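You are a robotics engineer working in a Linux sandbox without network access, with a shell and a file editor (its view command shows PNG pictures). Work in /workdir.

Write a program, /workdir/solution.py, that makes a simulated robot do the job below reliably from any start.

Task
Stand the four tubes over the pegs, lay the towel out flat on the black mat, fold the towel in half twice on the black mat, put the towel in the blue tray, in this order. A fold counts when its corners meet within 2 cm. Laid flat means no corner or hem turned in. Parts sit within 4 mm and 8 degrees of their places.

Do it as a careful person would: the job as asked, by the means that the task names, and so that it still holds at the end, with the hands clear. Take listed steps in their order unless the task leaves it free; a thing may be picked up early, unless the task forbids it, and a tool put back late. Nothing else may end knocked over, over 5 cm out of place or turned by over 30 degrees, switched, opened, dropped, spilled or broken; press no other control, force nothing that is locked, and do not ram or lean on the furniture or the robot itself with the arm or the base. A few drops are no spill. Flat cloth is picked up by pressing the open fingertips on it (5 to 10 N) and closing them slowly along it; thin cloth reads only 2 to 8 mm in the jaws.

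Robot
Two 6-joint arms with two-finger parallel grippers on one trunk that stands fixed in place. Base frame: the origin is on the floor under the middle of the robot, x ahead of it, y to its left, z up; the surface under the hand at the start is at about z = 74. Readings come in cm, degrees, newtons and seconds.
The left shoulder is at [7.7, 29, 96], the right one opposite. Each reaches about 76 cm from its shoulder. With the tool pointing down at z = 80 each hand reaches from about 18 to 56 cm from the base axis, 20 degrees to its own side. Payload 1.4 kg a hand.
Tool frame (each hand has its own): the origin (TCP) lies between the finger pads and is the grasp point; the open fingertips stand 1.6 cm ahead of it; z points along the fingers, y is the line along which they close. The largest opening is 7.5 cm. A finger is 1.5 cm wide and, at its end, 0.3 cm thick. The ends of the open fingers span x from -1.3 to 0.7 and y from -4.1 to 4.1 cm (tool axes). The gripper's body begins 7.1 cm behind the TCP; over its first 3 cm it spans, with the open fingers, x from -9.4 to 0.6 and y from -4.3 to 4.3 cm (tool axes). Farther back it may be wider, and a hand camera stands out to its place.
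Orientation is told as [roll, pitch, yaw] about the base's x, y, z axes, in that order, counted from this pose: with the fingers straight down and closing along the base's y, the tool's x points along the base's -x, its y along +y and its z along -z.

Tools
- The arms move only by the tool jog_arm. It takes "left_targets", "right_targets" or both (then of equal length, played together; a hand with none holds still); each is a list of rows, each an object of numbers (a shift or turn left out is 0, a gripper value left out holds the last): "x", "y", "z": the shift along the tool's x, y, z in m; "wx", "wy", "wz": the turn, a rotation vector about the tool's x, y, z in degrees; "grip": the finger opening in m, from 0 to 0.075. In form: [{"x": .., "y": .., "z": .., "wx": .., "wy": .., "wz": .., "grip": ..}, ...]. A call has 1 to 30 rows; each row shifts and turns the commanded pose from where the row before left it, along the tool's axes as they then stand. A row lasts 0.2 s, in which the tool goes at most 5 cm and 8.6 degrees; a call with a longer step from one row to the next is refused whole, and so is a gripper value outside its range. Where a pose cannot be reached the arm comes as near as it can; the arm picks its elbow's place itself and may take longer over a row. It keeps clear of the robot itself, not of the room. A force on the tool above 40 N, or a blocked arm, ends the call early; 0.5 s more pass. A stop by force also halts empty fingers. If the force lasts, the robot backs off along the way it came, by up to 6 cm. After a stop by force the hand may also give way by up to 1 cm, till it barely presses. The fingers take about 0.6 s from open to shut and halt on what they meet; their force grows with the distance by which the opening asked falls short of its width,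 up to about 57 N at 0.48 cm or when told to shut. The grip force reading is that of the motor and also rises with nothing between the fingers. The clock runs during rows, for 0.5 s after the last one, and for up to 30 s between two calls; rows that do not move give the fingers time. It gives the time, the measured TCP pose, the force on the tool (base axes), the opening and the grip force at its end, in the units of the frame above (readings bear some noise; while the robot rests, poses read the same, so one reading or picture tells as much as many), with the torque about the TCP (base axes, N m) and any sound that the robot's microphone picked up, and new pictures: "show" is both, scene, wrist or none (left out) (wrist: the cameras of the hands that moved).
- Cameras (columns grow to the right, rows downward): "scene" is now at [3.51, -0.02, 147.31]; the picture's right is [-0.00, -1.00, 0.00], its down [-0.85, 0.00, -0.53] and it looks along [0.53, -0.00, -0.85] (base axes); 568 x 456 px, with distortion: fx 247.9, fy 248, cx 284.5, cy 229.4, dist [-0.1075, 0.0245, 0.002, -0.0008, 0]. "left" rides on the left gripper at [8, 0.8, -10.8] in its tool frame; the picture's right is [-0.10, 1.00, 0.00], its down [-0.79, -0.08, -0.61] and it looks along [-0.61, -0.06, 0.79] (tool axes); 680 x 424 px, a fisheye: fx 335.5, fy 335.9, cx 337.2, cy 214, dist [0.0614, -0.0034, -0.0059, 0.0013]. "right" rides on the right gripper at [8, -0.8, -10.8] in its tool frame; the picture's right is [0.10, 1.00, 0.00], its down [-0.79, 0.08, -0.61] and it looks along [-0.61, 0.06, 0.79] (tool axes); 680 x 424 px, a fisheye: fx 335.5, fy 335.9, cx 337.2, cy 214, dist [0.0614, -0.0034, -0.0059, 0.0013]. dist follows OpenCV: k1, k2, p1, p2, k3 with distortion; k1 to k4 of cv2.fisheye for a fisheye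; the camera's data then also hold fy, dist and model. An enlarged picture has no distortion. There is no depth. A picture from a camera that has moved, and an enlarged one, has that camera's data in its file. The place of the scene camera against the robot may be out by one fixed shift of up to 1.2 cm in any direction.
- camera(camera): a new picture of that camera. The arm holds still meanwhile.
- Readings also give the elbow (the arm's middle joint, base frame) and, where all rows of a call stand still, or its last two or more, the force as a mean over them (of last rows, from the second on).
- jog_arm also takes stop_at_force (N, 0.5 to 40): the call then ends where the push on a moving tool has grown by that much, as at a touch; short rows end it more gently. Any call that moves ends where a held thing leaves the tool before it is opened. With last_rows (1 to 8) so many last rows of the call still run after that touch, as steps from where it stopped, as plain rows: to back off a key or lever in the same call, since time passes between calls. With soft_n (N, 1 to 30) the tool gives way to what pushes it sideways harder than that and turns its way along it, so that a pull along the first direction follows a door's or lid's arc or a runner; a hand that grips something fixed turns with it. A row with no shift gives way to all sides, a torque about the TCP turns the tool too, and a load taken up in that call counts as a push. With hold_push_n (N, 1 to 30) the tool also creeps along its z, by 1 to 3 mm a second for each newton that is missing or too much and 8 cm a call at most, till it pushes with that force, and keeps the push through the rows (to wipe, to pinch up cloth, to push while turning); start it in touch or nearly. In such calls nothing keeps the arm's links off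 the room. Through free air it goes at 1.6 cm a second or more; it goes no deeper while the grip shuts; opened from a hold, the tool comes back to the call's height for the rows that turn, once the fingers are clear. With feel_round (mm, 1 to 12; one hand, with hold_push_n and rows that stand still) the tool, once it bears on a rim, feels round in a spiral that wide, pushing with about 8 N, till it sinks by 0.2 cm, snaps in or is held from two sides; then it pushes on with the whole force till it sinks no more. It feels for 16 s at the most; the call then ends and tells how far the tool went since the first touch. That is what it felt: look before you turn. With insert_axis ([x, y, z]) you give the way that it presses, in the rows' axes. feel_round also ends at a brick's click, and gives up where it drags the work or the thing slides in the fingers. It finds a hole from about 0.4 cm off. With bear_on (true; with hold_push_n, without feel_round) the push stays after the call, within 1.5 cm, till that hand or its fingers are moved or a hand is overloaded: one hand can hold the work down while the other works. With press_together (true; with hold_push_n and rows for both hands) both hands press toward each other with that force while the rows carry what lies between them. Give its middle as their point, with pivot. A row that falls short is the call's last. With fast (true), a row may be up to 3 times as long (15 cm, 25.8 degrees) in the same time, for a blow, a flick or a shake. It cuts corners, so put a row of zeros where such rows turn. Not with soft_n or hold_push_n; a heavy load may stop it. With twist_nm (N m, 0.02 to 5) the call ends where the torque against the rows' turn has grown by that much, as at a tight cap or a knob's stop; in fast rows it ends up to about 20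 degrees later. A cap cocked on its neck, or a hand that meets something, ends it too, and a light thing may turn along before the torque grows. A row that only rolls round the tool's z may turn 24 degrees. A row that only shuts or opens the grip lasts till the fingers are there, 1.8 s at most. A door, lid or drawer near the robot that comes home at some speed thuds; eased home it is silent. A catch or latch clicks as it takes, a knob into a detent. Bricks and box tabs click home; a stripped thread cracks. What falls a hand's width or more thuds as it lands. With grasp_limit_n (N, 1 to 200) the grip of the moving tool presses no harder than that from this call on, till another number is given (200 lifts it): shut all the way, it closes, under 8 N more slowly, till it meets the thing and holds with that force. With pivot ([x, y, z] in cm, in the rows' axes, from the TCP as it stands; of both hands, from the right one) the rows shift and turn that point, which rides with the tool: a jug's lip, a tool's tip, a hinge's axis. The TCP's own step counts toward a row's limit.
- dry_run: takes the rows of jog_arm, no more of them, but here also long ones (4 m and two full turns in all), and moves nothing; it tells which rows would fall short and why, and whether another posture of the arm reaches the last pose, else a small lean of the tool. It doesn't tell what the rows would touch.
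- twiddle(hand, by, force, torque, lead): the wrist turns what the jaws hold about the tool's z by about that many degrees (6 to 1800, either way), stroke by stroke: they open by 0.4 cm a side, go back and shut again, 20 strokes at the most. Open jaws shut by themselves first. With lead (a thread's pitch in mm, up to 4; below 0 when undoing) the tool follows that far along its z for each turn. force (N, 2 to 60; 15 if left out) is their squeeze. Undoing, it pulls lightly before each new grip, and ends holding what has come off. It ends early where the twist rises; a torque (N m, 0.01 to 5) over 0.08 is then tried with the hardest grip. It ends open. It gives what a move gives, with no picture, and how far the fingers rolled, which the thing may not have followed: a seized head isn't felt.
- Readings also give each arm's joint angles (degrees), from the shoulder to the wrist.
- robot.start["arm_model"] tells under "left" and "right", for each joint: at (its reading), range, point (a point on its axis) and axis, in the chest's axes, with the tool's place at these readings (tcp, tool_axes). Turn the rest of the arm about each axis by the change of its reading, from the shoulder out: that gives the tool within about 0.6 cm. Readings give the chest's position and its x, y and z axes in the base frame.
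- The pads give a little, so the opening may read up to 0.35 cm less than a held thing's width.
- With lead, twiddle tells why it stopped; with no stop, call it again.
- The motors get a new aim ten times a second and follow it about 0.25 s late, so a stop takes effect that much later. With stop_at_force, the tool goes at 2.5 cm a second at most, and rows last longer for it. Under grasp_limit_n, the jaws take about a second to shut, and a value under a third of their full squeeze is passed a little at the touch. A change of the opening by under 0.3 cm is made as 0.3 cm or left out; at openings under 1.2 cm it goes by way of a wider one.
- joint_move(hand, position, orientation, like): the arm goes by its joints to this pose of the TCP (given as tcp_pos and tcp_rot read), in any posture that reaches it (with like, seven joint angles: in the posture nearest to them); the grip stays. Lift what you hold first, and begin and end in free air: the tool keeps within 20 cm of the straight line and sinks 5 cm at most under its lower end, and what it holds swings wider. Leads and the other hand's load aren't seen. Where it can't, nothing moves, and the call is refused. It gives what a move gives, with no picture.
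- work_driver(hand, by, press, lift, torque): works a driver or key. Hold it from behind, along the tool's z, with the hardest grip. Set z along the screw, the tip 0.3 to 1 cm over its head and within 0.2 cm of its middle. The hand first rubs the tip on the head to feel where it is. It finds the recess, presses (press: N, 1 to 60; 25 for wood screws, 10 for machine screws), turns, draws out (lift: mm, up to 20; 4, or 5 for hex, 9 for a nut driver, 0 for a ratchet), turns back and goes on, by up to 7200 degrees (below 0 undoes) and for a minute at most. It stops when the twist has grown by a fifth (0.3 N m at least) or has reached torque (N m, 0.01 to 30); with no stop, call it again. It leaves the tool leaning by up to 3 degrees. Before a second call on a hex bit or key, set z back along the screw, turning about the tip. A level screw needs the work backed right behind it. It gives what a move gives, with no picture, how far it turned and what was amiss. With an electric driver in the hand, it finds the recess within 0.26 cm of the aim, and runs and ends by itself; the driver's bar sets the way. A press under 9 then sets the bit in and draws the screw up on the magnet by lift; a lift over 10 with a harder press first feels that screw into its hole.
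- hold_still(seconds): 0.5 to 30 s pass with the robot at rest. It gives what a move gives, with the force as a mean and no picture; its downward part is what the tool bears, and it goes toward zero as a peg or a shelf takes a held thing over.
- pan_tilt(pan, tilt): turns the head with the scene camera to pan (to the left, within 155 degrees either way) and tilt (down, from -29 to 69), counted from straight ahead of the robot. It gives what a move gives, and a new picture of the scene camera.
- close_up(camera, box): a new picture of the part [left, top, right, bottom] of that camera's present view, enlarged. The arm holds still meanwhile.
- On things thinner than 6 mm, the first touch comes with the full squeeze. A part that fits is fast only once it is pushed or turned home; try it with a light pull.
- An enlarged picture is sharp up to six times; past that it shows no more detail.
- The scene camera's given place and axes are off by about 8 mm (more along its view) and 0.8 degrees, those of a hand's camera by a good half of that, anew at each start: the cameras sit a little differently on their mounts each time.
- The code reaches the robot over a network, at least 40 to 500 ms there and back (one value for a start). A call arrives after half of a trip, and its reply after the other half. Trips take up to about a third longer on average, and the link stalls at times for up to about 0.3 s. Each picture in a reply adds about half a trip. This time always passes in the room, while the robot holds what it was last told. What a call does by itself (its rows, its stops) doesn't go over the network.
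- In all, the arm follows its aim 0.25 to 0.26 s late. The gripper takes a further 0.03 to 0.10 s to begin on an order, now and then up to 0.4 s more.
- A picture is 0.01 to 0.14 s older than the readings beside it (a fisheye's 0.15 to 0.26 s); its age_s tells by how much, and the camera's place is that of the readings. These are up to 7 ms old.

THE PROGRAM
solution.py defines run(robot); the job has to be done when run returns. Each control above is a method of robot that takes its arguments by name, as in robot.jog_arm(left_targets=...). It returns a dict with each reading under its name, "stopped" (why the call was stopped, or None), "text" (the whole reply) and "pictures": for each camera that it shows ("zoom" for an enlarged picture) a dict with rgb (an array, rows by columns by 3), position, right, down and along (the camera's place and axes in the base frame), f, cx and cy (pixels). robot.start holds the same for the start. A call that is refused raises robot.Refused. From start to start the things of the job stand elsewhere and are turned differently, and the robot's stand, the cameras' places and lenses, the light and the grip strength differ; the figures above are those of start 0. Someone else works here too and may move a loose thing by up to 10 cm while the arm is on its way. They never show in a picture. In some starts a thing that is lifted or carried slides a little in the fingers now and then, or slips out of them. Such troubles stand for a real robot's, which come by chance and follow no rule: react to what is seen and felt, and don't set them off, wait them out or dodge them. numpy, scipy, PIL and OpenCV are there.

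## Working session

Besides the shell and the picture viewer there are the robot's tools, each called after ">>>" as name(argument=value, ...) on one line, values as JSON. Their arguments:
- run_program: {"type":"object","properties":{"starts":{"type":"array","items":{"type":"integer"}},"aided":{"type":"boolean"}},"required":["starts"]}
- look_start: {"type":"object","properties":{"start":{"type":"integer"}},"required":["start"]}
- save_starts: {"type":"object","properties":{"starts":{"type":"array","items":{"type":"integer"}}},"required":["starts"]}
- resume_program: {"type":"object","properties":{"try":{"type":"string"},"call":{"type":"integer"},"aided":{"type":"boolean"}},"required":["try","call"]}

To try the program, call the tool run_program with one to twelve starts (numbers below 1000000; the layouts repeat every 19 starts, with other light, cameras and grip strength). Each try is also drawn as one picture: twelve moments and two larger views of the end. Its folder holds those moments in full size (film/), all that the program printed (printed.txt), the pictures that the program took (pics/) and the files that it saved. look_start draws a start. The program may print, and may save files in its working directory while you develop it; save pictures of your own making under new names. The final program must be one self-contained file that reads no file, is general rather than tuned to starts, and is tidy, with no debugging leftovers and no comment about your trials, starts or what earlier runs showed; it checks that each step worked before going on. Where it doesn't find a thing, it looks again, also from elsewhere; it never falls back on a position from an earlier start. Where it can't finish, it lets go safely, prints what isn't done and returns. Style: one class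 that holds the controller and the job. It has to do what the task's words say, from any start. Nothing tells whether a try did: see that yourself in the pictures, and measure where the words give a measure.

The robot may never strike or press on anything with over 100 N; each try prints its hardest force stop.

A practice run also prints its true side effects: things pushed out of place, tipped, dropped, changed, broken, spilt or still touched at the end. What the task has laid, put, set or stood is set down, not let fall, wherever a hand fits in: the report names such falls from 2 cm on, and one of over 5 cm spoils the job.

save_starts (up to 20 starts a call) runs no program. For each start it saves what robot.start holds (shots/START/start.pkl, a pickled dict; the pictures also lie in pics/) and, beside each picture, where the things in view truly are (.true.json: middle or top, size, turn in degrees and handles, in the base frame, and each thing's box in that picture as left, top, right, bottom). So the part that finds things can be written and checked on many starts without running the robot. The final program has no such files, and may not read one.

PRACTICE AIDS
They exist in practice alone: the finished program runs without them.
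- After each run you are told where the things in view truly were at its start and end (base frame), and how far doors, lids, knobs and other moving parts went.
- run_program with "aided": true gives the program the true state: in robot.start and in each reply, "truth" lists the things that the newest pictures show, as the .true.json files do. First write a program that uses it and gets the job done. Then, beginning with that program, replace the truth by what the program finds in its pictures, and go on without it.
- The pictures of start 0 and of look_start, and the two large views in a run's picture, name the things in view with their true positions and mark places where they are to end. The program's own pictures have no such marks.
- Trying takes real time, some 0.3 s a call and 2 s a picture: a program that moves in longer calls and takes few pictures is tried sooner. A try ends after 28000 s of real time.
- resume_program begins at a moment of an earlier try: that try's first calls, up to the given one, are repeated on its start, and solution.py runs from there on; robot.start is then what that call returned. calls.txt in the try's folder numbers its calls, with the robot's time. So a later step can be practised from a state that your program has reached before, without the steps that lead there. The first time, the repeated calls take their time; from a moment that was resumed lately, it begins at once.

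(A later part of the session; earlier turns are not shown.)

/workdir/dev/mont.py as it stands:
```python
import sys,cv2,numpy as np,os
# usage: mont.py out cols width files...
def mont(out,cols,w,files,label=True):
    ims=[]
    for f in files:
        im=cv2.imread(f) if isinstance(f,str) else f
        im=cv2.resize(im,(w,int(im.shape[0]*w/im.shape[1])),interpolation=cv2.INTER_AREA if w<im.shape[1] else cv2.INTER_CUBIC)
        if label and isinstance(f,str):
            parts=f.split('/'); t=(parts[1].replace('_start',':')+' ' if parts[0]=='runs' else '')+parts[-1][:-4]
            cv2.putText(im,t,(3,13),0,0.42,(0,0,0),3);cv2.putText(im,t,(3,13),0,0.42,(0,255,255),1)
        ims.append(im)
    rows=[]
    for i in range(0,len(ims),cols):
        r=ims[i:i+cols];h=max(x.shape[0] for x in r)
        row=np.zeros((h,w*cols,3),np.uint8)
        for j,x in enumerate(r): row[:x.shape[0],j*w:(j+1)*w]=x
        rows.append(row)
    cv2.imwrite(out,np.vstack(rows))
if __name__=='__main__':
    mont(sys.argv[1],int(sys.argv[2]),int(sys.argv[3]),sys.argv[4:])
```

```bash
cd /workdir; cat src/b_geom.py src/g_cloth_see.py
```

```text
    # ------------------------------------------------------------------ geometry

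    @staticmethod
    def turn(vector):
        """Rotation matrix of a rotation vector."""
        return cv2.Rodrigues(np.radians(np.asarray(vector, float)))[0]

    @staticmethod
    def turn_between(a, b):
        """Rotation vector, in the axes a, that leads from the axes a to the axes b."""
        return Rotation.from_matrix(np.swapaxes(a, -1, -2) @ b).as_rotvec(degrees=True)

    @staticmethod
    def angle_between(a, b):
        return np.degrees(np.arccos(np.clip(((a * b).sum((-2, -1)) - 1) / 2, -1, 1)))

    @staticmethod
    def about(axis, angle):
        """Rotation matrices for angles about the x, y or z axis (0, 1 or 2)."""
        c, s = np.cos(np.radians(angle)), np.sin(np.radians(angle))
        i, j = (axis + 1) % 3, (axis + 2) % 3
        m = np.zeros(np.shape(angle) + (3, 3))
        m[..., axis, axis], m[..., i, i], m[..., j, j], m[..., j, i], m[..., i, j] = 1, c, c, s, -s
        return m

    @staticmethod
    def length(v):
        return np.linalg.norm(v, axis=-1)

    def unit(self, v):
        return np.asarray(v, float) / (self.length(v)[..., None] + 1e-12)

    @staticmethod
    def heading(v):
        return np.degrees(np.arctan2(v[..., 1], v[..., 0]))

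    def level(self, heading):
        """Level unit vector with this heading."""
        return self.about(2, heading)[..., 0]

    @staticmethod
    def every(*ranges):
        """All combinations of the values, as one flat array for each range."""
        return [values.ravel() for values in np.meshgrid(*ranges, indexing="ij")]

    def axes(self, heading=0.0, lean=0.0, side=0.0):
        """Tool axes: the fingers lean from straight down toward the heading, then to its left."""
        return self.about(2, heading) @ self.about(1, np.negative(lean)) @ self.about(0, side) @ FINGERS_DOWN

    def chain(self, hand, q):
        """Nominal pose at the joint angles q, and each joint's point and axis."""
        p, frame, points, spins = ARM_BASE[hand] + 0 * q[..., :3], np.eye(3), [], []
        for joint, (offset, axis, sign, zero) in enumerate(LINKS):
            p = p + frame @ offset
            frame = frame @ self.about(axis, sign * (q[..., joint] - zero))
            points.append(p)
            spins.append(sign * frame[..., axis])
        frame = frame @ FINGERS_DOWN
        return (p + frame @ HAND, frame), np.stack(points, -2), np.stack(spins, -2)

    def solve(self, hand, pose):
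        """Nominal joint angles for a pose; out of reach the elbow comes out under its limit."""
        p, frame = pose
        wrist = p - frame @ HAND - ARM_BASE[hand]
        yaw = self.heading(wrist)
        frame = self.about(2, -yaw) @ frame
        side, pitch = np.arcsin(np.clip(frame[..., 1, 2], -1, 1)), np.arctan2(frame[..., 0, 2], -frame[..., 2, 2])
        roll = np.arctan2(frame[..., 1, 0], frame[..., 1, 1])
        r = self.length(wrist[..., :2]) - SHOULDER - WRIST * np.sin(pitch)
        h = wrist[..., 2] + WRIST * np.cos(pitch)
        fore = np.hypot(*FOREARM)
        c = (r * r + h * h - UPPER_ARM ** 2 - fore ** 2) / (2 * UPPER_ARM * fore)
        crook = np.arctan2(FOREARM[1], FOREARM[0])
        straightest = np.cos(np.radians(JOINT_LOW[2]) - crook)
        bend = np.arccos(np.clip(c, -1, straightest))
        shoulder = np.arctan2(r, h) - np.arctan2(fore * np.sin(bend), UPPER_ARM + fore * np.cos(bend))
        shoulder, elbow, pitch, side, roll = np.degrees([shoulder, bend + crook, pitch, side, roll])
        beyond = 40 * np.maximum(c - straightest, 0)
        return np.stack([yaw, shoulder, elbow - beyond, 180 - pitch - shoulder - elbow, side, roll], -1)

    @staticmethod
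    def joint_errors(q, error):
        """True less read joint angles: fixed offsets, and the bending under the arm's weight."""
        upper, fore = np.sin(np.radians(q[..., 1:2])), np.sin(np.radians(q[..., 1:2] + q[..., 2:3] - 14))
        return error[:6] + error[6] * (upper + fore) * np.eye(6)[1] + error[7] * fore * np.eye(6)[2]

    def true_pose(self, hand, q, error=None):
        """Where the hand really is when its joints read q."""
        error = self.arm_error[hand] if error is None else error
        p, frame = self.chain(hand, q + self.joint_errors(q, error))[0]
        tilt = self.turn(error[11:14])
        return ARM_BASE[hand] + error[8:11] + (p - ARM_BASE[hand]) @ tilt.T, tilt @ frame

    def joints_for(self, hand, pose):
        """The joint readings at which the hand really has this pose."""
        error = self.arm_error[hand]
        tilt = self.turn(error[11:14])
        q = self.solve(hand, (ARM_BASE[hand] + (pose[0] - ARM_BASE[hand] - error[8:11]) @ tilt, tilt.T @ pose[1]))
        return q - self.joint_errors(q, error)

    def joints(self, hand):
        q = np.delete(np.array(self.now[hand + "_joint angles"], float), 2) - [0, 0, 0, 0, 90, 0]
        return q * ([-1, 1, 1, 1, 1, -1] if hand == "left" else [1, 1, 1, 1, -1, 1])

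    def pose(self, hand):
        return self.true_pose(hand, self.joints(hand))

    def aim(self, hand):
        """The pose that the hand was last sent to."""
        return self.true_pose(hand, self.goal[hand])

    @staticmethod
    def at_tip(tip, frame):
        """The pose that puts the fingertips at a point."""
        return np.asarray(tip, float) - frame @ FINGERTIP, frame

    def tip(self, hand):
        p, frame = self.pose(hand)
        return p + frame @ FINGERTIP

    def bearing(self, hand, point):
        return self.heading(point - ARM_BASE[hand])

    # ------------------------------------------------------------- room to move

    @staticmethod
    def carried(pose, points):
        """Where points that are given in the tool's axes lie at a pose."""
        return pose[0][..., None, :] + points @ np.swapaxes(pose[1], -1, -2)

    def balls(self, hand, q):
        """The middles of the balls (BALL_SIZES) that hold the hand, the forearm and the upper arm."""
        pose, points, _ = self.chain(hand, q)
        shoulder, elbow, wrist = np.moveaxis(points[..., 1:4, :], -2, 0)
        return np.concatenate([self.carried(pose, HAND_BALLS), np.linspace(wrist, elbow, 4, axis=-2),
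                               np.linspace(elbow, shoulder, 7, axis=-2)], -2)

    def gap(self, balls, others, sizes=BALL_SIZES, other_sizes=BALL_SIZES):
        between = self.length(balls[..., :, None, :] - others[..., None, :, :])
        return (between - sizes[:, None] - other_sizes).min((-2, -1))

    def clearance(self, pose):
        """How far a hand at poses stays from the things that stand on the table, but for one between its fingers."""
        skin = self.carried(pose, np.r_[HAND_SKIN, FINGER_SKIN])
        gaps = [np.full(skin.shape[:-2], 99.0)]
        for x, y, radius, top in self.obstacles:
            apart = np.maximum(self.length(skin[..., :2] - [x, y]) - radius, skin[..., 2] - top).min(-1)
            gaps.append(np.where(self.length(pose[0][..., :2] - [x, y]) < 1.5, 99, apart))
        return np.min(gaps, axis=0)

    def room(self, hand, pose, other=None):
        """How far, in cm, the arm at poses stays from its limits, the robot, the wall and what is on the table.

        other is the pose of the other hand, where that one matters.
        """
        q = self.joints_for(hand, pose)
        balls, skin = self.balls(hand, q), self.carried(pose, HAND_SKIN)
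        plate = np.hypot(np.maximum(balls[..., :4, 0] - PLATE_EDGE[0], 0), balls[..., :4, 2] - PLATE_EDGE[1])
        rooms = [np.minimum(q - JOINT_LOW, JOINT_HIGH - q).min(-1) / 3,
                 (plate - PLATE_EDGE[2] - BALL_SIZES[:4]).min(-1),
                 self.gap(balls[..., :4, :], balls[..., 8:, :], BALL_SIZES[:4], BALL_SIZES[8:]),
                 (self.wall - balls[..., 1] - BALL_SIZES).min(-1),
                 (skin[..., 2] - 1.2 * (skin[..., 1] > self.rims)).min(-1) - TABLE_Z,
                 self.clearance(pose)]
        if other is not None:
            other_q = self.joints_for(OTHER[hand], other)
            others = self.balls(OTHER[hand], other_q)
            wrists = balls[..., 4, :] - others[4] + KNUCKLE[0] * (self.level(q[..., 0]) - self.level(other_q[0]))
            rooms += [self.gap(balls, others), self.length(wrists) - 2 * KNUCKLE[1]]
        return np.min(rooms, axis=0)

    def best(self, hand, tips, frames, cost, other=None):
        """The number of the cheapest of the axes with room at all its fingertip points, and that room."""
        room = np.min([self.room(hand, self.at_tip(tip, frames), other) for tip in tips], axis=0)
        number = np.argmin(cost + 40 * np.maximum(ROOM - room, 0))
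        return number, room[number]

    def easy(self, hand, tip, frame, before, other=None, berth=ROOM):
        """The fingertips at a point, with axes that have room and are near to the given ones and to the pose before.

        On the way there the hand gives what stands on the table that wide a berth.
        """
        frames = frame @ self.nudges
        cost = self.angle_between(frame, frames) + 0.5 * self.angle_between(before[1], frames)
        turns, ends = self.turn_between(before[1], frames), self.at_tip(tip, frames)[0]
        for part in (1 / 3, 2 / 3, 1):
            pose = before[0] + part * (ends - before[0]), before[1] @ Rotation.from_rotvec(part * turns, degrees=True).as_matrix()
            wanted = berth - (1 - part) * max(berth - self.clearance(before), 0)
            cost += 12 * np.maximum(wanted - self.clearance(pose), 0)
        return self.at_tip(tip, frames[self.best(hand, [tip], frames, cost, other)[0]])

    # ------------------------------------------------------------ seeing the towel

    def plan_view(self, view, middle, half, z=MAT_Z):
        """A picture laid onto the level z as seen from above: rows along x, columns along y."""
        x, y = (middle[i] + np.arange(-half[i], half[i], CELL) for i in (0, 1))
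        grid = np.stack([*np.meshgrid(x, y, indexing="ij"), np.full((len(x), len(y)), z)], -1)
        rgb = cv2.remap(view["rgb"], self.project(view, grid).astype(np.float32), None, cv2.INTER_CUBIC)
        return rgb, grid

    def cloth(self, rgb, dark):
        """Where a picture in which the mat is that dark shows the towel's white or red, and how red it is."""
        light, over_red, over_blue = self.tints(rgb, 0.8)
        pale = (light > 1.8 * dark) & (over_red + over_blue < 0.22) & (over_blue > -0.2) & (over_red < 0.12)
        red = (over_red < -0.15) & (over_blue < 0.25) & (light * np.exp(-over_red) > 1.4 * dark)
        cloth = ndimage.binary_fill_holes(ndimage.binary_closing(ndimage.binary_opening(pale | red), iterations=2))
        white = np.percentile(-over_red[cloth], 30) if cloth.any() else 0
        return cloth, np.where(cloth, -over_red - white, 0)

    @staticmethod
    def sample(plan, image, points):
        """The values that an image of a plan view has at points."""
        cells = (np.asarray(points)[..., :2] - plan["grid"][0, 0, :2]) / CELL
        return ndimage.map_coordinates(image, np.moveaxis(cells, -1, 0), order=1, output=float, cval=-9)

    def towel_plan(self, view, middle, half, z, dark=None):
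        """The towel, lying at about the height z, as seen from above; dark is the mat's brightness, if it is not in view."""
        rgb, grid = self.plan_view(view, middle, half, z)
        cloth, red = self.cloth(rgb, dark or np.percentile(rgb[50:-50, 50:-50, 1], 20) + 4)
        for x, y, *_ in self.obstacles:
            cloth &= self.length(grid[..., :2] - [x, y]) > 5.5
        cloth = self.largest(cloth)
        inside = CELL * (ndimage.distance_transform_edt(cloth) - ndimage.distance_transform_edt(~cloth))
        plan = dict(rgb=rgb, grid=grid, cloth=cloth, red=red * cloth, inside=inside, area=cloth.sum() * CELL ** 2)
        return dict(plan, crossings=self.crossings(plan))

    def crossings(self, plan):
        """The crossings of the red stripes: each one's point and the directions of its two stripes."""
        red = ndimage.gaussian_filter(plan["red"], 0.15 / CELL)
        peaks = (red == ndimage.maximum_filter(red, round(1.5 / CELL))) & (red > 0.45)
        headings = np.arange(0, 180, 3)
        arms = np.r_[-1.5:-0.6:0.2, 0.7:1.6:0.2][:, None, None] * self.level(headings)
        square = np.abs(np.abs(headings[:, None] - headings) - 90)
        found = []
        for point in plan["grid"][peaks]:
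            stripe = np.minimum(self.sample(plan, plan["red"], point + arms), 0.3).mean(0)
            pair = np.argmax(np.where(square < 35, stripe[:, None] + stripe - 2e-5 * square ** 2, -1))
            found.append((point, self.level(headings[list(divmod(pair, len(headings)))])))
        return found

    def hems(self, plan, point, directions):
        """How far the cloth goes on from a point in some directions; 9 where that is more than a check."""
        steps = np.arange(0, CHECK, 0.05)
        outside = self.sample(plan, plan["inside"], point + steps[:, None, None] * directions) < 0
        return np.where(outside.any(0), steps[outside.argmax(0)], 9)

    def corners(self, plan):
        """The towel's corners that lie open on the mat, told from the ends of folds by their stripes.

        Each has its tip, the directions of its two edges, a doubt, and how much of the tip is missing.
        """
        found = []
        for (point, stripes), signs in itertools.product(plan["crossings"], itertools.product((1, -1), repeat=2)):
            edges = stripes * np.array(signs)[:, None]
            hems = self.hems(plan, point, -edges)
            tip = point - hems @ edges
            rim = self.sample(plan, plan["inside"], tip + np.arange(1, 6)[:, None, None] * edges)
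            missing = -self.sample(plan, plan["inside"], [tip])[0]
            doubt = (3 * np.abs(hems - np.clip(hems, *HEM)).sum() + 2 * max(3.6 - hems.sum(), 0)
                     + 2 * abs(edges[0] @ edges[1]) + 3 * np.minimum(np.abs(rim), 1).mean() + max(missing, 0))
            if doubt < 3:
                found.append(dict(tip=tip, edges=edges, doubt=doubt, missing=missing))
        found.sort(key=lambda corner: corner["doubt"])
        return [corner for i, corner in enumerate(found)
                if all(self.length(corner["tip"] - better["tip"]) > 2 for better in found[:i])]

    def margins(self, plan):
        """How far the outermost stripes of the spread towel are from its SIDES."""
        hems = np.array([self.hems(plan, point, SIDES) for point, _ in plan["crossings"]]).reshape(-1, 4)
        return np.array([np.median(side[side < HEM[1] + 0.6]) if (side < HEM[1] + 0.6).any() else 0 for side in hems.T])

    def top_corner(self, plan, outward, margins):
        """Where a corner of the uppermost layer would lie if it were pressed flat, and how much of that was seen.

        outward are the directions out over its two edges, and margins those of these edges.  Each of the
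        four crossings that are nearest to the corner tells where it is.
        """
        checks, weights = np.array([[0, 0], [1, 0], [0, 1], [1, 1]]), np.array([0.55, 0.18, 0.18, 0.09])
        tips = []
        for point, stripes in plan["crossings"]:
            along = outward @ stripes.T
            ways = self.unit((stripes * np.sign(along)[..., None])[[0, 1], np.abs(along).argmax(1)] + outward)
            tips.append(point * [1, 1, 0] + MAT_Z * UP + (margins + CHECK * checks - 0.1) @ ways)
        tips, weights = np.reshape(tips, (-1, 3)), np.tile(weights, len(tips))
        votes = weights * (self.length(tips[:, None] - tips) < 1.6)
        seen = votes.sum(1)
        tips = votes @ tips / seen[:, None]
        likely = ((votes > 0).sum(1) > 1) & (self.sample(plan, plan["inside"], tips) > np.where(seen > 0.5, -2.3, -1.8))
        if not likely.any():
            return np.full(3, np.nan), 0
        best = np.argmax(np.where(likely, tips @ outward.sum(0) + 2.5 * seen, -np.inf))
        return tips[best], seen[best]

    def top_checks(self, plan, outward, margins):
        """How unevenly the two by three crossings of the twice folded towel's uppermost layer lie, and these crossings.

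        They are counted from its free corner; crossings of lower layers lie too far from the folds.
        """
        points, fits = np.reshape([point for point, _ in plan["crossings"]], (-1, 3)), [(9, None)]
        for first in points:
            checks, misses = np.tile(first, (2, 3, 1)), []
            for row, column in list(np.ndindex(2, 3))[1:]:
                before, way = (checks[row, column - 1], outward[1]) if column else (first, outward[0])
                guess = before - (CHECK - 0.2) * way
                checks[row, column] = point = points[self.length(points - guess).argmin()]
                misses.append(abs(self.length(point - before) - CHECK) + 0.3 * self.length(point - guess))
            folds = np.percentile(plan["grid"][plan["cloth"]] @ outward.T, 3, axis=0)
            size = checks.mean((0, 1)) @ outward.T - folds + [CHECK / 2, CHECK] + margins + 1
            fits.append((np.mean(misses) + 0.3 * self.length(size - np.flip(TOWEL) / 2), checks))
        return min(fits, key=lambda fit: fit[0])

    def hem_seen(self, plan, point, ways, margin):
        """How far the uppermost layer goes on from a crossing along the first of two ways, till its shadow begins."""
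        steps = np.arange(0.3, margin + 0.6, 0.05)
        lines = point + steps[:, None, None] * ways[0] + np.arange(-2, 0.5, 0.1)[:, None] * ways[1]
        light = np.log(self.sample(plan, plan["rgb"][..., 0], lines).clip(1))
        fall = -np.median(ndimage.gaussian_filter1d(light, 1.5, axis=0, order=1), axis=1)
        shadow = (fall > 0.014) & (steps > 0.6)
        return min(steps[shadow.argmax()] + 0.1, margin) if shadow.any() else margin

    def packet(self, plan, outward, margins):
        """The free corners of the twice folded towel: the uppermost one, then those that stick out; and its unevenness."""
        uneven, checks = self.top_checks(plan, outward, margins)
        if checks is None:
            return np.full((3, 3), np.nan), uneven
        ways = self.unit(self.unit(checks[0, 0] - [checks[1, 0], checks[0, 1]]) + 0.3 * outward)
        tucked = max(margins[0] - self.hem_seen(plan, checks[0, 0], ways, margins[0]) - 0.3, 0)
        tip = checks[0, 0] + (margins + [-0.05 - 2.2 * tucked, 0.25]) @ ways
        filled = np.where(plan["cloth"], ndimage.gaussian_filter(plan["cloth"].astype(float), 0.5 / CELL), 1)
        pointed = plan["grid"][(filled == ndimage.minimum_filter(filled, 9)) & (filled < 0.385)]
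        pointed = pointed[(self.length(pointed - tip) < 5) & ((pointed - tip) @ outward[1] > -1.3)]
        return np.array([tip, self.farthest(plan, outward.sum(0))["tip"], *pointed]), uneven

    def farthest(self, plan, direction):
        """The towel's farthest point in a direction, told like a corner."""
        points = plan["grid"][plan["cloth"]]
        tip = points[np.argmax(points @ direction)]
        inward = self.heading(points[self.length(points - tip) < 3.5].mean(0) - tip)
        return dict(tip=tip, edges=self.level(inward + np.array([45, -45])), doubt=4, missing=0)

    def tips(self, plan):
        """The open corners, and the other points that stick out, but for those that lie near the tray."""
        found = list(plan["corners"])
        for direction in self.level(np.arange(0, 360, 45)):
            tip = self.farthest(plan, direction)
            if all(self.length(tip["tip"] - known["tip"]) > 4 for known in found):
                found.append(tip)
        return [tip for tip in found if tip["tip"][1] < self.rims - 0.5]

    def see_towel(self, z=MAT_Z + 0.3):
        """A new look at the mat and the table beyond it: their plan view, with the towel's open corners."""
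        middle, half = self.mat[:2] + [3, 0], self.mat[3:] + [6, 2.5]
        view = self.close_look(self.overview, [*middle, z] + np.stack(self.every((-1, 1), (-1, 1), [0]), -1) * [*half, 0])
        plan = self.towel_plan(view, middle, half, z)
        return dict(plan, corners=self.corners(plan))

    def spread(self, plan):
        """If the towel lies open and square to the mat: its CORNERS, how much of each tip is missing, and its margins."""
        if plan["area"] < 0.95 * AREA:
            return None
        margins = self.margins(plan)
        corners = np.array([self.top_corner(plan, SIDES[sides], margins[sides])[0] for sides in CORNERS])
        sides = np.r_[corners[::2, 1] - corners[1::2, 1] - TOWEL[0], corners[2:, 0] - corners[:2, 0] - TOWEL[1]]
        if not np.all(np.abs(sides) < 1.5):
            return None
        return dict(corners=corners, missing=-self.sample(plan, plan["inside"], corners), margins=margins, area=plan["area"])

    def well_placed(self, towel, leeway):
        """Whether the open towel lies on the mat and in reach.

        It is a little out of square, and should lean to the right: the second fold takes that back.
        """
        corners = towel["corners"]
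        off_mat = np.abs((corners[:, :2] - self.mat[:2]) @ self.about(2, self.mat[2])[:2, :2]) - self.mat[3:]
        lean = (corners[2:] - corners[:2]).mean(0) @ self.unit((corners[::2] - corners[1::2]).sum(0))
        in_reach = NEAREST - leeway < corners[:, 0].min() and corners[:, 0].max() < FARTHEST + 2 * leeway
        return off_mat.max() < leeway - 0.1 and in_reach and lean < 0.2 + leeway ** 2

    def lies_flat(self, towel, leeway):
        """Whether no corner or hem of the open towel is turned in."""
        allowed = np.repeat([0.85 + 0.5 * leeway, 0.65 + 0.5 * leeway ** 2], 2)
        return np.all(towel["missing"] < allowed) and towel["area"] > (0.98 - 0.01 * leeway) * AREA

    def heap_in(self, view):
        """The middle of the heaped towel, known by its red stripes; None if a picture does not show it."""
        rgb, grid = self.plan_view(view, self.mat[:2] + [5, 13], (24, 37), TABLE_Z + 2.5)
        stripes = ndimage.binary_opening(self.cloth(rgb, GREY)[1] > 0.1) & (grid[..., 1] < self.wall)
        patch = self.largest(ndimage.distance_transform_edt(~stripes) < 2.5 / CELL) & stripes
        return np.percentile(grid[patch], (2, 98), axis=0).mean(0) if patch.sum() * CELL ** 2 > 12 else None

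    def find_heap(self):
        """Look for the towel all over the table, with the left arm out of the way in one way after another."""
        table = np.stack(self.every(self.mat[0] + np.array([-20, 30]), self.mat[1] + np.array([-25, 50]), [TABLE_Z]), -1)
        for shift in ([0, 4, 10], [8, -30, 6], [0, 0, 0]):
            heap = self.heap_in(self.close_look(self.overview, table))
            if heap is not None:
                return heap
            self.sweep({"left": (self.parked("left")[0] + shift, self.parked("left")[1])})
        raise Unfinished("the towel was not found")

    def fit_tray(self, view):
        """The middle of the tray's floor and the direction of its length; None if too little of its blue is seen."""
        rgb, grid = (image[::3, ::3] for image in self.plan_view(view, (45, self.mat[1] + 5), (35, 55), TRAY_RIM))
        signs = (self.tints(rgb)[2] < -0.25).astype(np.float32) - self.table_and_grey(rgb)[0]
        patch, fits = np.stack(np.meshgrid(*[np.arange(-18, 18.1, 3 * CELL)] * 2, indexing="ij"), -1), []
        for heading in range(0, 180, 2):
            out = (np.abs(patch @ self.about(2, heading)[:2, :2]) - TRAY - 0.3).max(-1)
            score = cv2.filter2D(signs, -1, np.where(out < 0, 1.0, -1.0 * (out < 1.5)), borderType=cv2.BORDER_CONSTANT)
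            fits.append((score.max() * (3 * CELL) ** 2, heading, grid.reshape(-1, 3)[score.argmax()]))
        score, heading, middle = max(fits, key=lambda fit: fit[0])
        return (np.r_[middle[:2], TRAY_FLOOR], self.level(heading)) if score > 150 else None

    def find_tray(self):
        """Look for the tray from the head, then from the left hand, till it is seen."""
        tray = self.fit_tray(self.look("scene"))
        for x in (30, 42):
            if tray is None:
                self.sweep({"left": (np.array([x, self.mat[1] + 25, TABLE_Z + 24]), self.axes())}, grip=7.5)
                self.call("hold_still", seconds=0.5)
                tray = self.fit_tray(self.look("left")) or self.fit_tray(self.look("scene"))
        if tray is None:
            raise Unfinished("the tray was not found")
        return tray
```

```bash
cd /workdir; cat dev/job.py; cat dev/build.sh; cat dev/r4.py; cat dev/t93.py; cat dev/t94.py; cat dev/t96.py; cat dev/t98.py
```

```text
import json
def layers(j):
    C=j.corners_true()[0]
    return None if C is None or not hasattr(j,'order') else C[j.order][[1,3,2,0]]
def R(x): return None if x is None else np.round(np.nan_to_num(x,nan=99),2).tolist()
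def rec(j,tag,**kw):
    L=layers(j); j.log('REC',json.dumps(dict(tag=tag,round=j.round,P=j.P,pic=j.last,L=R(L),**{k:R(v) for k,v in kw.items()})))
class Dev2(Dev):
    round=-1; P={}
    def calibrate(j):
        super().calibrate(); j.look('scene'); j.corners_true(); j.save('cal')
    def stand_tubes(j,*a):
        super().stand_tubes(*a); j.save('tubes' if j.round<0 else 'end')
    def spread_towel(j):
        j.round+=1; j.tag='see'; j.P=dict(a=PEEL_AT)
        t=super().spread_towel(); F=t['corners']; T=j.corners_true()[0]
        if T is not None: j.order=np.linalg.norm(F[:,None]-T,axis=2).argmin(1)
        rec(j,'flat',F=F,m=t['margins'],missing=t['missing']); j.towel=t; j.save(f'flat{j.round}'); j.tag='fold1'; return t
    def lay_anew(j,*a):
        if j.now['t']>ABORT: raise Unfinished('dev abort')
        return super().lay_anew(*a)
    def true_first(j,t,targets):
        j.targets=targets; j.tag='true1'
        try: return super().true_first(t,targets)
        finally: j.tag='fold2'; j.save(f'fold1{j.round}')
    def see_towel(j,z=MAT_Z+0.3):
        plan=super().see_towel(z)
        if j.tag=='true1':
            tips=np.array([j.top_corner(plan,SIDES[[0,s]],j.towel['margins'][[1,s]])[0] for s in (2,3)])
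            rec(j,'fold1',tips=tips,off=tips-j.targets,area=plan['area'])
        return plan
    def fold_second(j,*a):
        ok=super().fold_second(*a); j.log('FOLD2',ok); return ok
    def true_packet(j,hand,look,outward,margins,hidden=()):
        j.tag='fold2' if len(hidden) else 'tray'; j.hidden=hidden
        plan=super().true_packet(hand,look,outward,margins,hidden); j.save(f'{j.tag}{j.round}'); return plan
    def packet(j,plan,*a):
        c,u=super().packet(plan,*a); P=np.array([*c,*j.hidden])[:,:2]
        rec(j,j.tag,c=c,hidden=j.hidden,uneven=u,area=plan['area'],apart=j.length(P[:,None]-P).max()); return c,u
    def see_in_tray(j,middle):
        plan=super().see_in_tray(middle); j.note('tray'); tt=j.truth('tray'); P=plan['grid'][plan['cloth']]
        j.log('TRAYPOS',middle,tt and j.cal(tt[0]['top']),len(P) and (P.min(0)-middle,P.max(0)-middle)); return plan
    def drag(j,shifts,*a):
        j.log('DRAG',j.tag,{h:(s[0].round(1).tolist(),s[1].round(1).tolist()) for h,s in shifts.items()}); a0={}
        super().drag(shifts,*a)
    def slide(j,holds,ways,*a):
        super().slide(holds,ways,*a)
        for h in holds: j.log('SLIDE',j.tag,sys._getframe(1).f_code.co_name,h,holds[h]['tip'].round(1),'room',holds[h]['room'].round(1),'way',ways[h].round(1),'went',(j.tip(h)-holds[h]['tip']).round(1),'elbow',round(j.joints(h)[2]))
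ABORT=2000
def run(robot):
    j=Dev2(robot)
    try:
        j.work(); j.log('END',j.done,j.doubt)
        try:
            while j.done==4 and j.now['t']<ABORT-350:
                j.began=j.now['t']; j.do_towel(); j.park('left'); j.log('END',j.done,j.doubt)
        except Unfinished as e: j.log('END',e)
    except Exception as e:
        import traceback; j.log('CRASH', traceback.format_exc()); print('CRASH', repr(e)[:80])
#!/bin/bash
# usage: build.sh experiment.py ...
cd /workdir; cat src/*.py dev/mixin.py "$@" > solution.py; python3 -m py_compile solution.py; rm -rf __pycache__; python3 -m pyflakes solution.py 2>/dev/null | grep -i undefined
import sys,glob,json,re,numpy as np
f=lambda v:'('+','.join(f'{x:4.1f}' for x in v)+')'
def pxy(L): return np.linalg.norm(L[:,None,:2]-L[:,:2],axis=2).max()
def pair(L): return np.linalg.norm(L[:,None]-L,axis=2).max()
for r in sorted(glob.glob('/workdir/runs/'+sys.argv[1])):
    n=r.split('start')[1]; passes=0
    for l in open(r+'/log.txt'):
        t=l.split()[1][2:] if l.startswith('[') else ''
        if ' BENCH ' in l: passes+=1
        if ' SAVED tubes' in l: passes=0; print(f'==== {n} tubes at {t}')
        if ' REC ' in l:
            x=json.loads(l.split(' REC ')[1]); x={k:(np.array(v,float) if isinstance(v,list) else v) for k,v in x.items()}; L=x['L']; pic=x['pic'][2:6]
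            if x['tag']=='flat':
                F=x['F']; a=x; print(f"== {n}.{x['round']} t={t} passes {passes-1}",x['P'].get('stroker',''),pic,'near',f(F[0][:2]),f(F[1][:2]),'far',f(F[2][:2]),f(F[3][:2]),'miss',x['missing']); passes=0
            elif x['tag']=='fold1': print('  fold1',pic,'mv',f((L[3]-a['L'][3])[:2]),f((L[0]-a['L'][0])[:2]),'| err',f(L[2]-L[3]),f(L[1]-L[0]),'| off',f(x['off'][0][:2]),f(x['off'][1][:2]),round(x['area']))
            elif L is not None: print(f"  {x['tag']:5}",pic,*[f(L[i]-L[0]) for i in (1,2,3)],f"| {pxy(L):.1f} {pair(L):.1f} | est {x['apart']:.1f} u {x['uneven']:.2f} {x['area']:.0f} tip",f((x['c'][0]-L[0])[:2]),*(['hid',f((x['hidden'][0]-L[0])[:2]),f((x['hidden'][1]-L[0])[:2])] if len(x['hidden']) else []))
        if ' DRAG ' in l: print('      drag',*re.findall(r"'(\w)\w+': \(\[.*?\], \[(.*?), 0.0\]",l.replace('-0.0','0.0')))
        if ' FOLD2 False' in l or ' BLOCKED ' in l: print('   ',l.split('] ',1)[1].strip()[:90],t)
        if ' PINCH ' in l and '-w' in sys.argv: print('   ',re.findall(r'PINCH (\w+)',l),re.findall(r' w ([\d.]+)',l))
from off import *
import os
ims=[]
def recs_of(run,no):
    d={}
    for l in open(f'runs/{run}_start{no}/log.txt'):
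        if ' REC ' in l:
            x=json.loads(l.split(' REC ')[1]); d[x['pic'][2:6]]=x
    return d
for item in sys.argv[1].split(','):
    run,no,pic=item.split(':'); x=recs_of(run,no)[pic]; j=job(f'{run}_start{no}','tubes' if os.path.exists(f'runs/{run}_start{no}/state_tubes.pkl') else 'cal'); v=view(f'runs/{run}_start{no}/'+x['pic']+'.png'); L=np.array(x['L'])
    import off; off.CELL=C=0.055; mid=L[0]+[6,8,0]; rgb,grid=j.plan_view(v,mid,(10,12),75.0); off.CELL=0.1
    im=np.clip(rgb[::-1,::-1,::-1]*0.9,0,255).astype(np.uint8).copy(); H,W=im.shape[:2]; P=lambda p: ip((W-1-(p[1]-grid[0,0,1])/C,H-1-(p[0]-grid[0,0,0])/C))
    for i,p in enumerate(L): cv2.circle(im,P(p),4,(255,0,0),1); cv2.putText(im,str(i+1),P(p),0,0.5,(255,128,0),1)
    cv2.putText(im,f"{item} a={x['P'].get('a',6.4)}",(3,16),0,0.6,(0,255,255),2); ims.append(im)
c=int(sys.argv[2]); ims+=[np.zeros_like(ims[0])]*(-len(ims)%c); h,w=ims[0].shape[:2]; ims=[cv2.resize(i,(w,h)) for i in ims]
cv2.imwrite('pics/m.png',np.vstack([np.hstack(ims[i:i+c]) for i in range(0,len(ims),c)]))
from off import *
# all packet pictures of 148 (mat and tray), 141, 147: cache plans
out=[]
for r in sorted(glob.glob('runs/14[178]_*')):
    run=r[5:]; j=job(run,'tubes' if os.path.exists(r+'/state_tubes.pkl') else 'cal'); mid=None
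    for l in open(r+'/log.txt'):
        if ' REC ' not in l: continue
        x=json.loads(l.split(' REC ')[1])
        if x['tag']=='flat': m=np.array(x['m'])[[0,2]]; F=np.array(x['F'])
        if x['tag'].startswith('fold1') and x['L']: tips=np.array(x['tips']) if 'tips' in x else np.array(x['L'])[[2,1]]
        if x['tag'] not in('fold2','tray') or x['L'] is None: continue
        L=np.array(x['L']); v=view(r+'/'+x['pic'])
        if x['tag']=='fold2':
            middle,half=j.mat[:2]+[3,0],j.mat[3:]+[6,2.5]; plan=j.towel_plan(v,middle,half,MAT_Z+0.7); outward=SIDES[[0,3]]; hidden=np.array([F[1],tips[1]])+CREEP
        else:
            if not os.path.exists(r+'/'+x['pic']+'.png') or not x['pic'].endswith('_z'): continue
            T=[t for t in v['truth'] if t['name']=='tray']
            plan=j.towel_plan(v,L.mean(0)*[1,1,0]+[4,4,0],(16,16),TRAY_FLOOR+0.7,GREY); hidden=np.zeros((0,3))
            if not plan['cloth'].any(): continue
            P=plan['grid'][plan['cloth']]; (cx,cy),(w,h),ang=cv2.minAreaRect(P[:,:2].astype(np.float32)); ang=(ang+45)%90-45
            outward=SIDES[[0,3]]@j.about(2,ang).T
        out.append(dict(name=f"{run[:3]}:{run[9:]}:{x['pic'][2:6]}",tag=x['tag'],plan=plan,outward=outward,m=m,hidden=hidden,L=L))
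pickle.dump(out,open('/tmp/packs.pkl','wb')); print(len(out))
from off import *
j=job(); f=lambda v:'('+','.join(f'{x:4.1f}' for x in v)+')'
def pxy(L): return np.linalg.norm(L[:,None,:2]-L[:,:2],axis=2).max()
rows=[]
for d in pickle.load(open('/tmp/packs.pkl','rb')):
    plan,L,o=d['plan'],d['L'],d['outward']; c,u=j.packet(plan,o,d['m']); S=np.r_[c,d['hidden']]
    rows.append((d['tag'],pxy(L),f"est {pxy(S):.1f} u {u:.2f} area {plan['area']:.0f}",d['name'],*[f((L[i]-L[0])@o.T) for i in (1,2,3)],'tip err',f((c[0]-L[3])@o.T),'m',d['m'],'<<<' if (pxy(L)>2)!=(pxy(S)>1.75 or u>1.35) else ''))
for r in sorted(rows): print(r[0],'%.1f'%r[1],*r[2:])
from fake import *
import re
from multiprocessing import Pool
def one(r):
    out=[]; L=open(r+'/log.txt').read().split('\n'); run=r.split('/')[-1]
    for i,l in enumerate(L):
        if ' MARK hung' not in l: continue
        W=float(l.split()[-1]); pins=[x for x in L[max(i-5,0):i] if ' PINCH ' in x][-2:]
        shot=[x for x in L[:i] if ' shot ' in x and ' see ' in x][-1].split()[4]
        nxt=' '.join(itertools.takewhile(lambda x:' BENCH' not in x,L[i:i+12])); ev=sorted(set(re.findall(r'other arm|passed its limit',nxt)))
        if len(sys.argv)>2 and not ev and i%7: continue
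        j=Fake(run,'tubes'); j.W=W
        for h in HANDS: j.goal[h]=j.sent[h]=j.joints_for(h,j.parked(h))
        v=view(r+'/'+shot+'.png'); plan=j.towel_plan(v,j.mat[:2]+[3,0],j.mat[3:]+[6,2.5],MAT_Z+0.3); plan['corners']=j.corners(plan)
        want=[np.array(re.search(r'at \[(.*?)\]',p).group(1).split(),float) for p in pins]
        for k in range(12):
            holds=j.pair(plan,1.3+0.4*(k//8),k%4)
            if holds and all(j.length(holds[h]['tip']-w)<0.7 for h,w in zip(HANDS,want)): break
        else: out.append(f'{run} {shot} no match {ev}'); continue
        j.pinch(holds); j.lift(holds); j.lay(j.hang()-0.3); s=f'{run[-3:]} {shot[2:6]} W {W:.0f} {ev} '
        R=j.rec
        for (w,h,q),(w2,h2,q2) in zip(R[::2],R[1::2]):
            if len(q)!=len(q2): continue
            g=j.gap(j.balls(h,q),j.balls(h2,q2)); low=min(j.carried(j.true_pose(hh,qq),HAND_SKIN)[...,2].min() for hh,qq in((h,q),(h2,q2)))-TABLE_Z
            rot=max(j.angle_between(j.true_pose(hh,qq[0])[1],j.true_pose(hh,qq[-1])[1]) for hh,qq in((h,q),(h2,q2)))
            if 'lay' in w or 'let_go' in w or 'shed' in w or 'hang' in w: s+=f"|{[x for x in w.split('/') if x in('lay','hang','let_go','shed')][-1][:2]} {g.min():.1f}"+(f' z{low:.1f} r{rot:.0f}' if low<6 else '')
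        out.append(s)
    return out
if __name__=='__main__':
    for o in Pool(2).map(one,sorted(glob.glob('runs/'+sys.argv[1]))): print('\n'.join(o))
```

```bash
cd /workdir/dev; cat off.py | head -40; cd ..; python3 dev/t93.py 149:181:0701,149:181:0722,149:181:0737,149:181:0752,149:183:0843,149:189:0869,149:191:0494,149:187:1024 4
```

```text
import sys,glob,json,os,pickle; sys.path.insert(0,'/workdir/dev'); os.chdir('/workdir')
from mont import mont
exec(''.join(open(f).read() for f in sorted(glob.glob('src/*.py'))))
np.set_printoptions(precision=2, suppress=True, linewidth=200)
class R_: start={'t':0}
def job(run=None,name='cal'):
    j=Job(R_())
    if run: j.__dict__.update(pickle.load(open(f'runs/{run}/state_{name}.pkl','rb')))
    return j
def view(f):
    f=f[:-4] if f.endswith(('.png','.pkl')) else f
    v=pickle.load(open(f+'.pkl','rb')); v['rgb']=cv2.imread(f+'.png')[:,:,::-1].copy(); v['name']=f
    if 'gain' not in v:
        o=sorted(glob.glob(os.path.dirname(f)+'/*_'+v['camera']+'.png'))
        if o:
            w=pickle.load(open(o[0][:-4]+'.pkl','rb')); w['rgb']=cv2.imread(o[0])[:,:,::-1]; v['gain']=GREY/job().own_grey(w)
        else: v['gain']=GREY/np.median(v['rgb'][v['rgb'].max(-1)<110],0)
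    v['rgb']=(v['rgb']*v['gain']).astype(np.float32); return v
def truth(i):
    d={}
    for c in ['scene','left','right']:
        for o in json.load(open(f'/workdir/shots/{i%19}/pics/000_{c}.true.json'))['things']:
            o=dict(o);o.pop('box',None); d[json.dumps(o)]=o
    T={}
    for o in d.values(): T.setdefault(o['name'],[]).append(o)
    return T
def bgr(v): return np.clip(v['rgb'][:,:,::-1],0,255).astype(np.uint8).copy()
def draw_plan(plan,corners=(),true=None,text=''):
    im=bgr(plan)[::-1,::-1].copy(); H,W=im.shape[:2]; P=lambda p: ip((W-1-(p[1]-plan['grid'][0,0,1])/CELL,H-1-(p[0]-plan['grid'][0,0,0])/CELL))
    cv2.drawContours(im,cv2.findContours(plan['cloth'][::-1,::-1].astype(np.uint8),cv2.RETR_LIST,cv2.CHAIN_APPROX_NONE)[0],-1,(0,160,0),1)
    for p in ([] if true is None else true): cv2.circle(im,P(p),4,(255,0,0),1)
    for c in corners:
        cv2.line(im,P(c['tip']),P(c['tip']+5*c['edges'][0]),(0,255,255),2); cv2.line(im,P(c['tip']),P(c['tip']+2.5*c['edges'][1]),(255,255,0),2)
        cv2.putText(im,f"{c['doubt']:.1f}/{c['missing']:.1f}",tuple(np.add(P(c['tip']),(-30,-6)).tolist()),0,0.5,(255,0,255),1)
    cv2.putText(im,text,(3,14),0,0.5,(0,255,255),1); return im
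def ip(p): return tuple(int(round(float(x))) for x in p)
```

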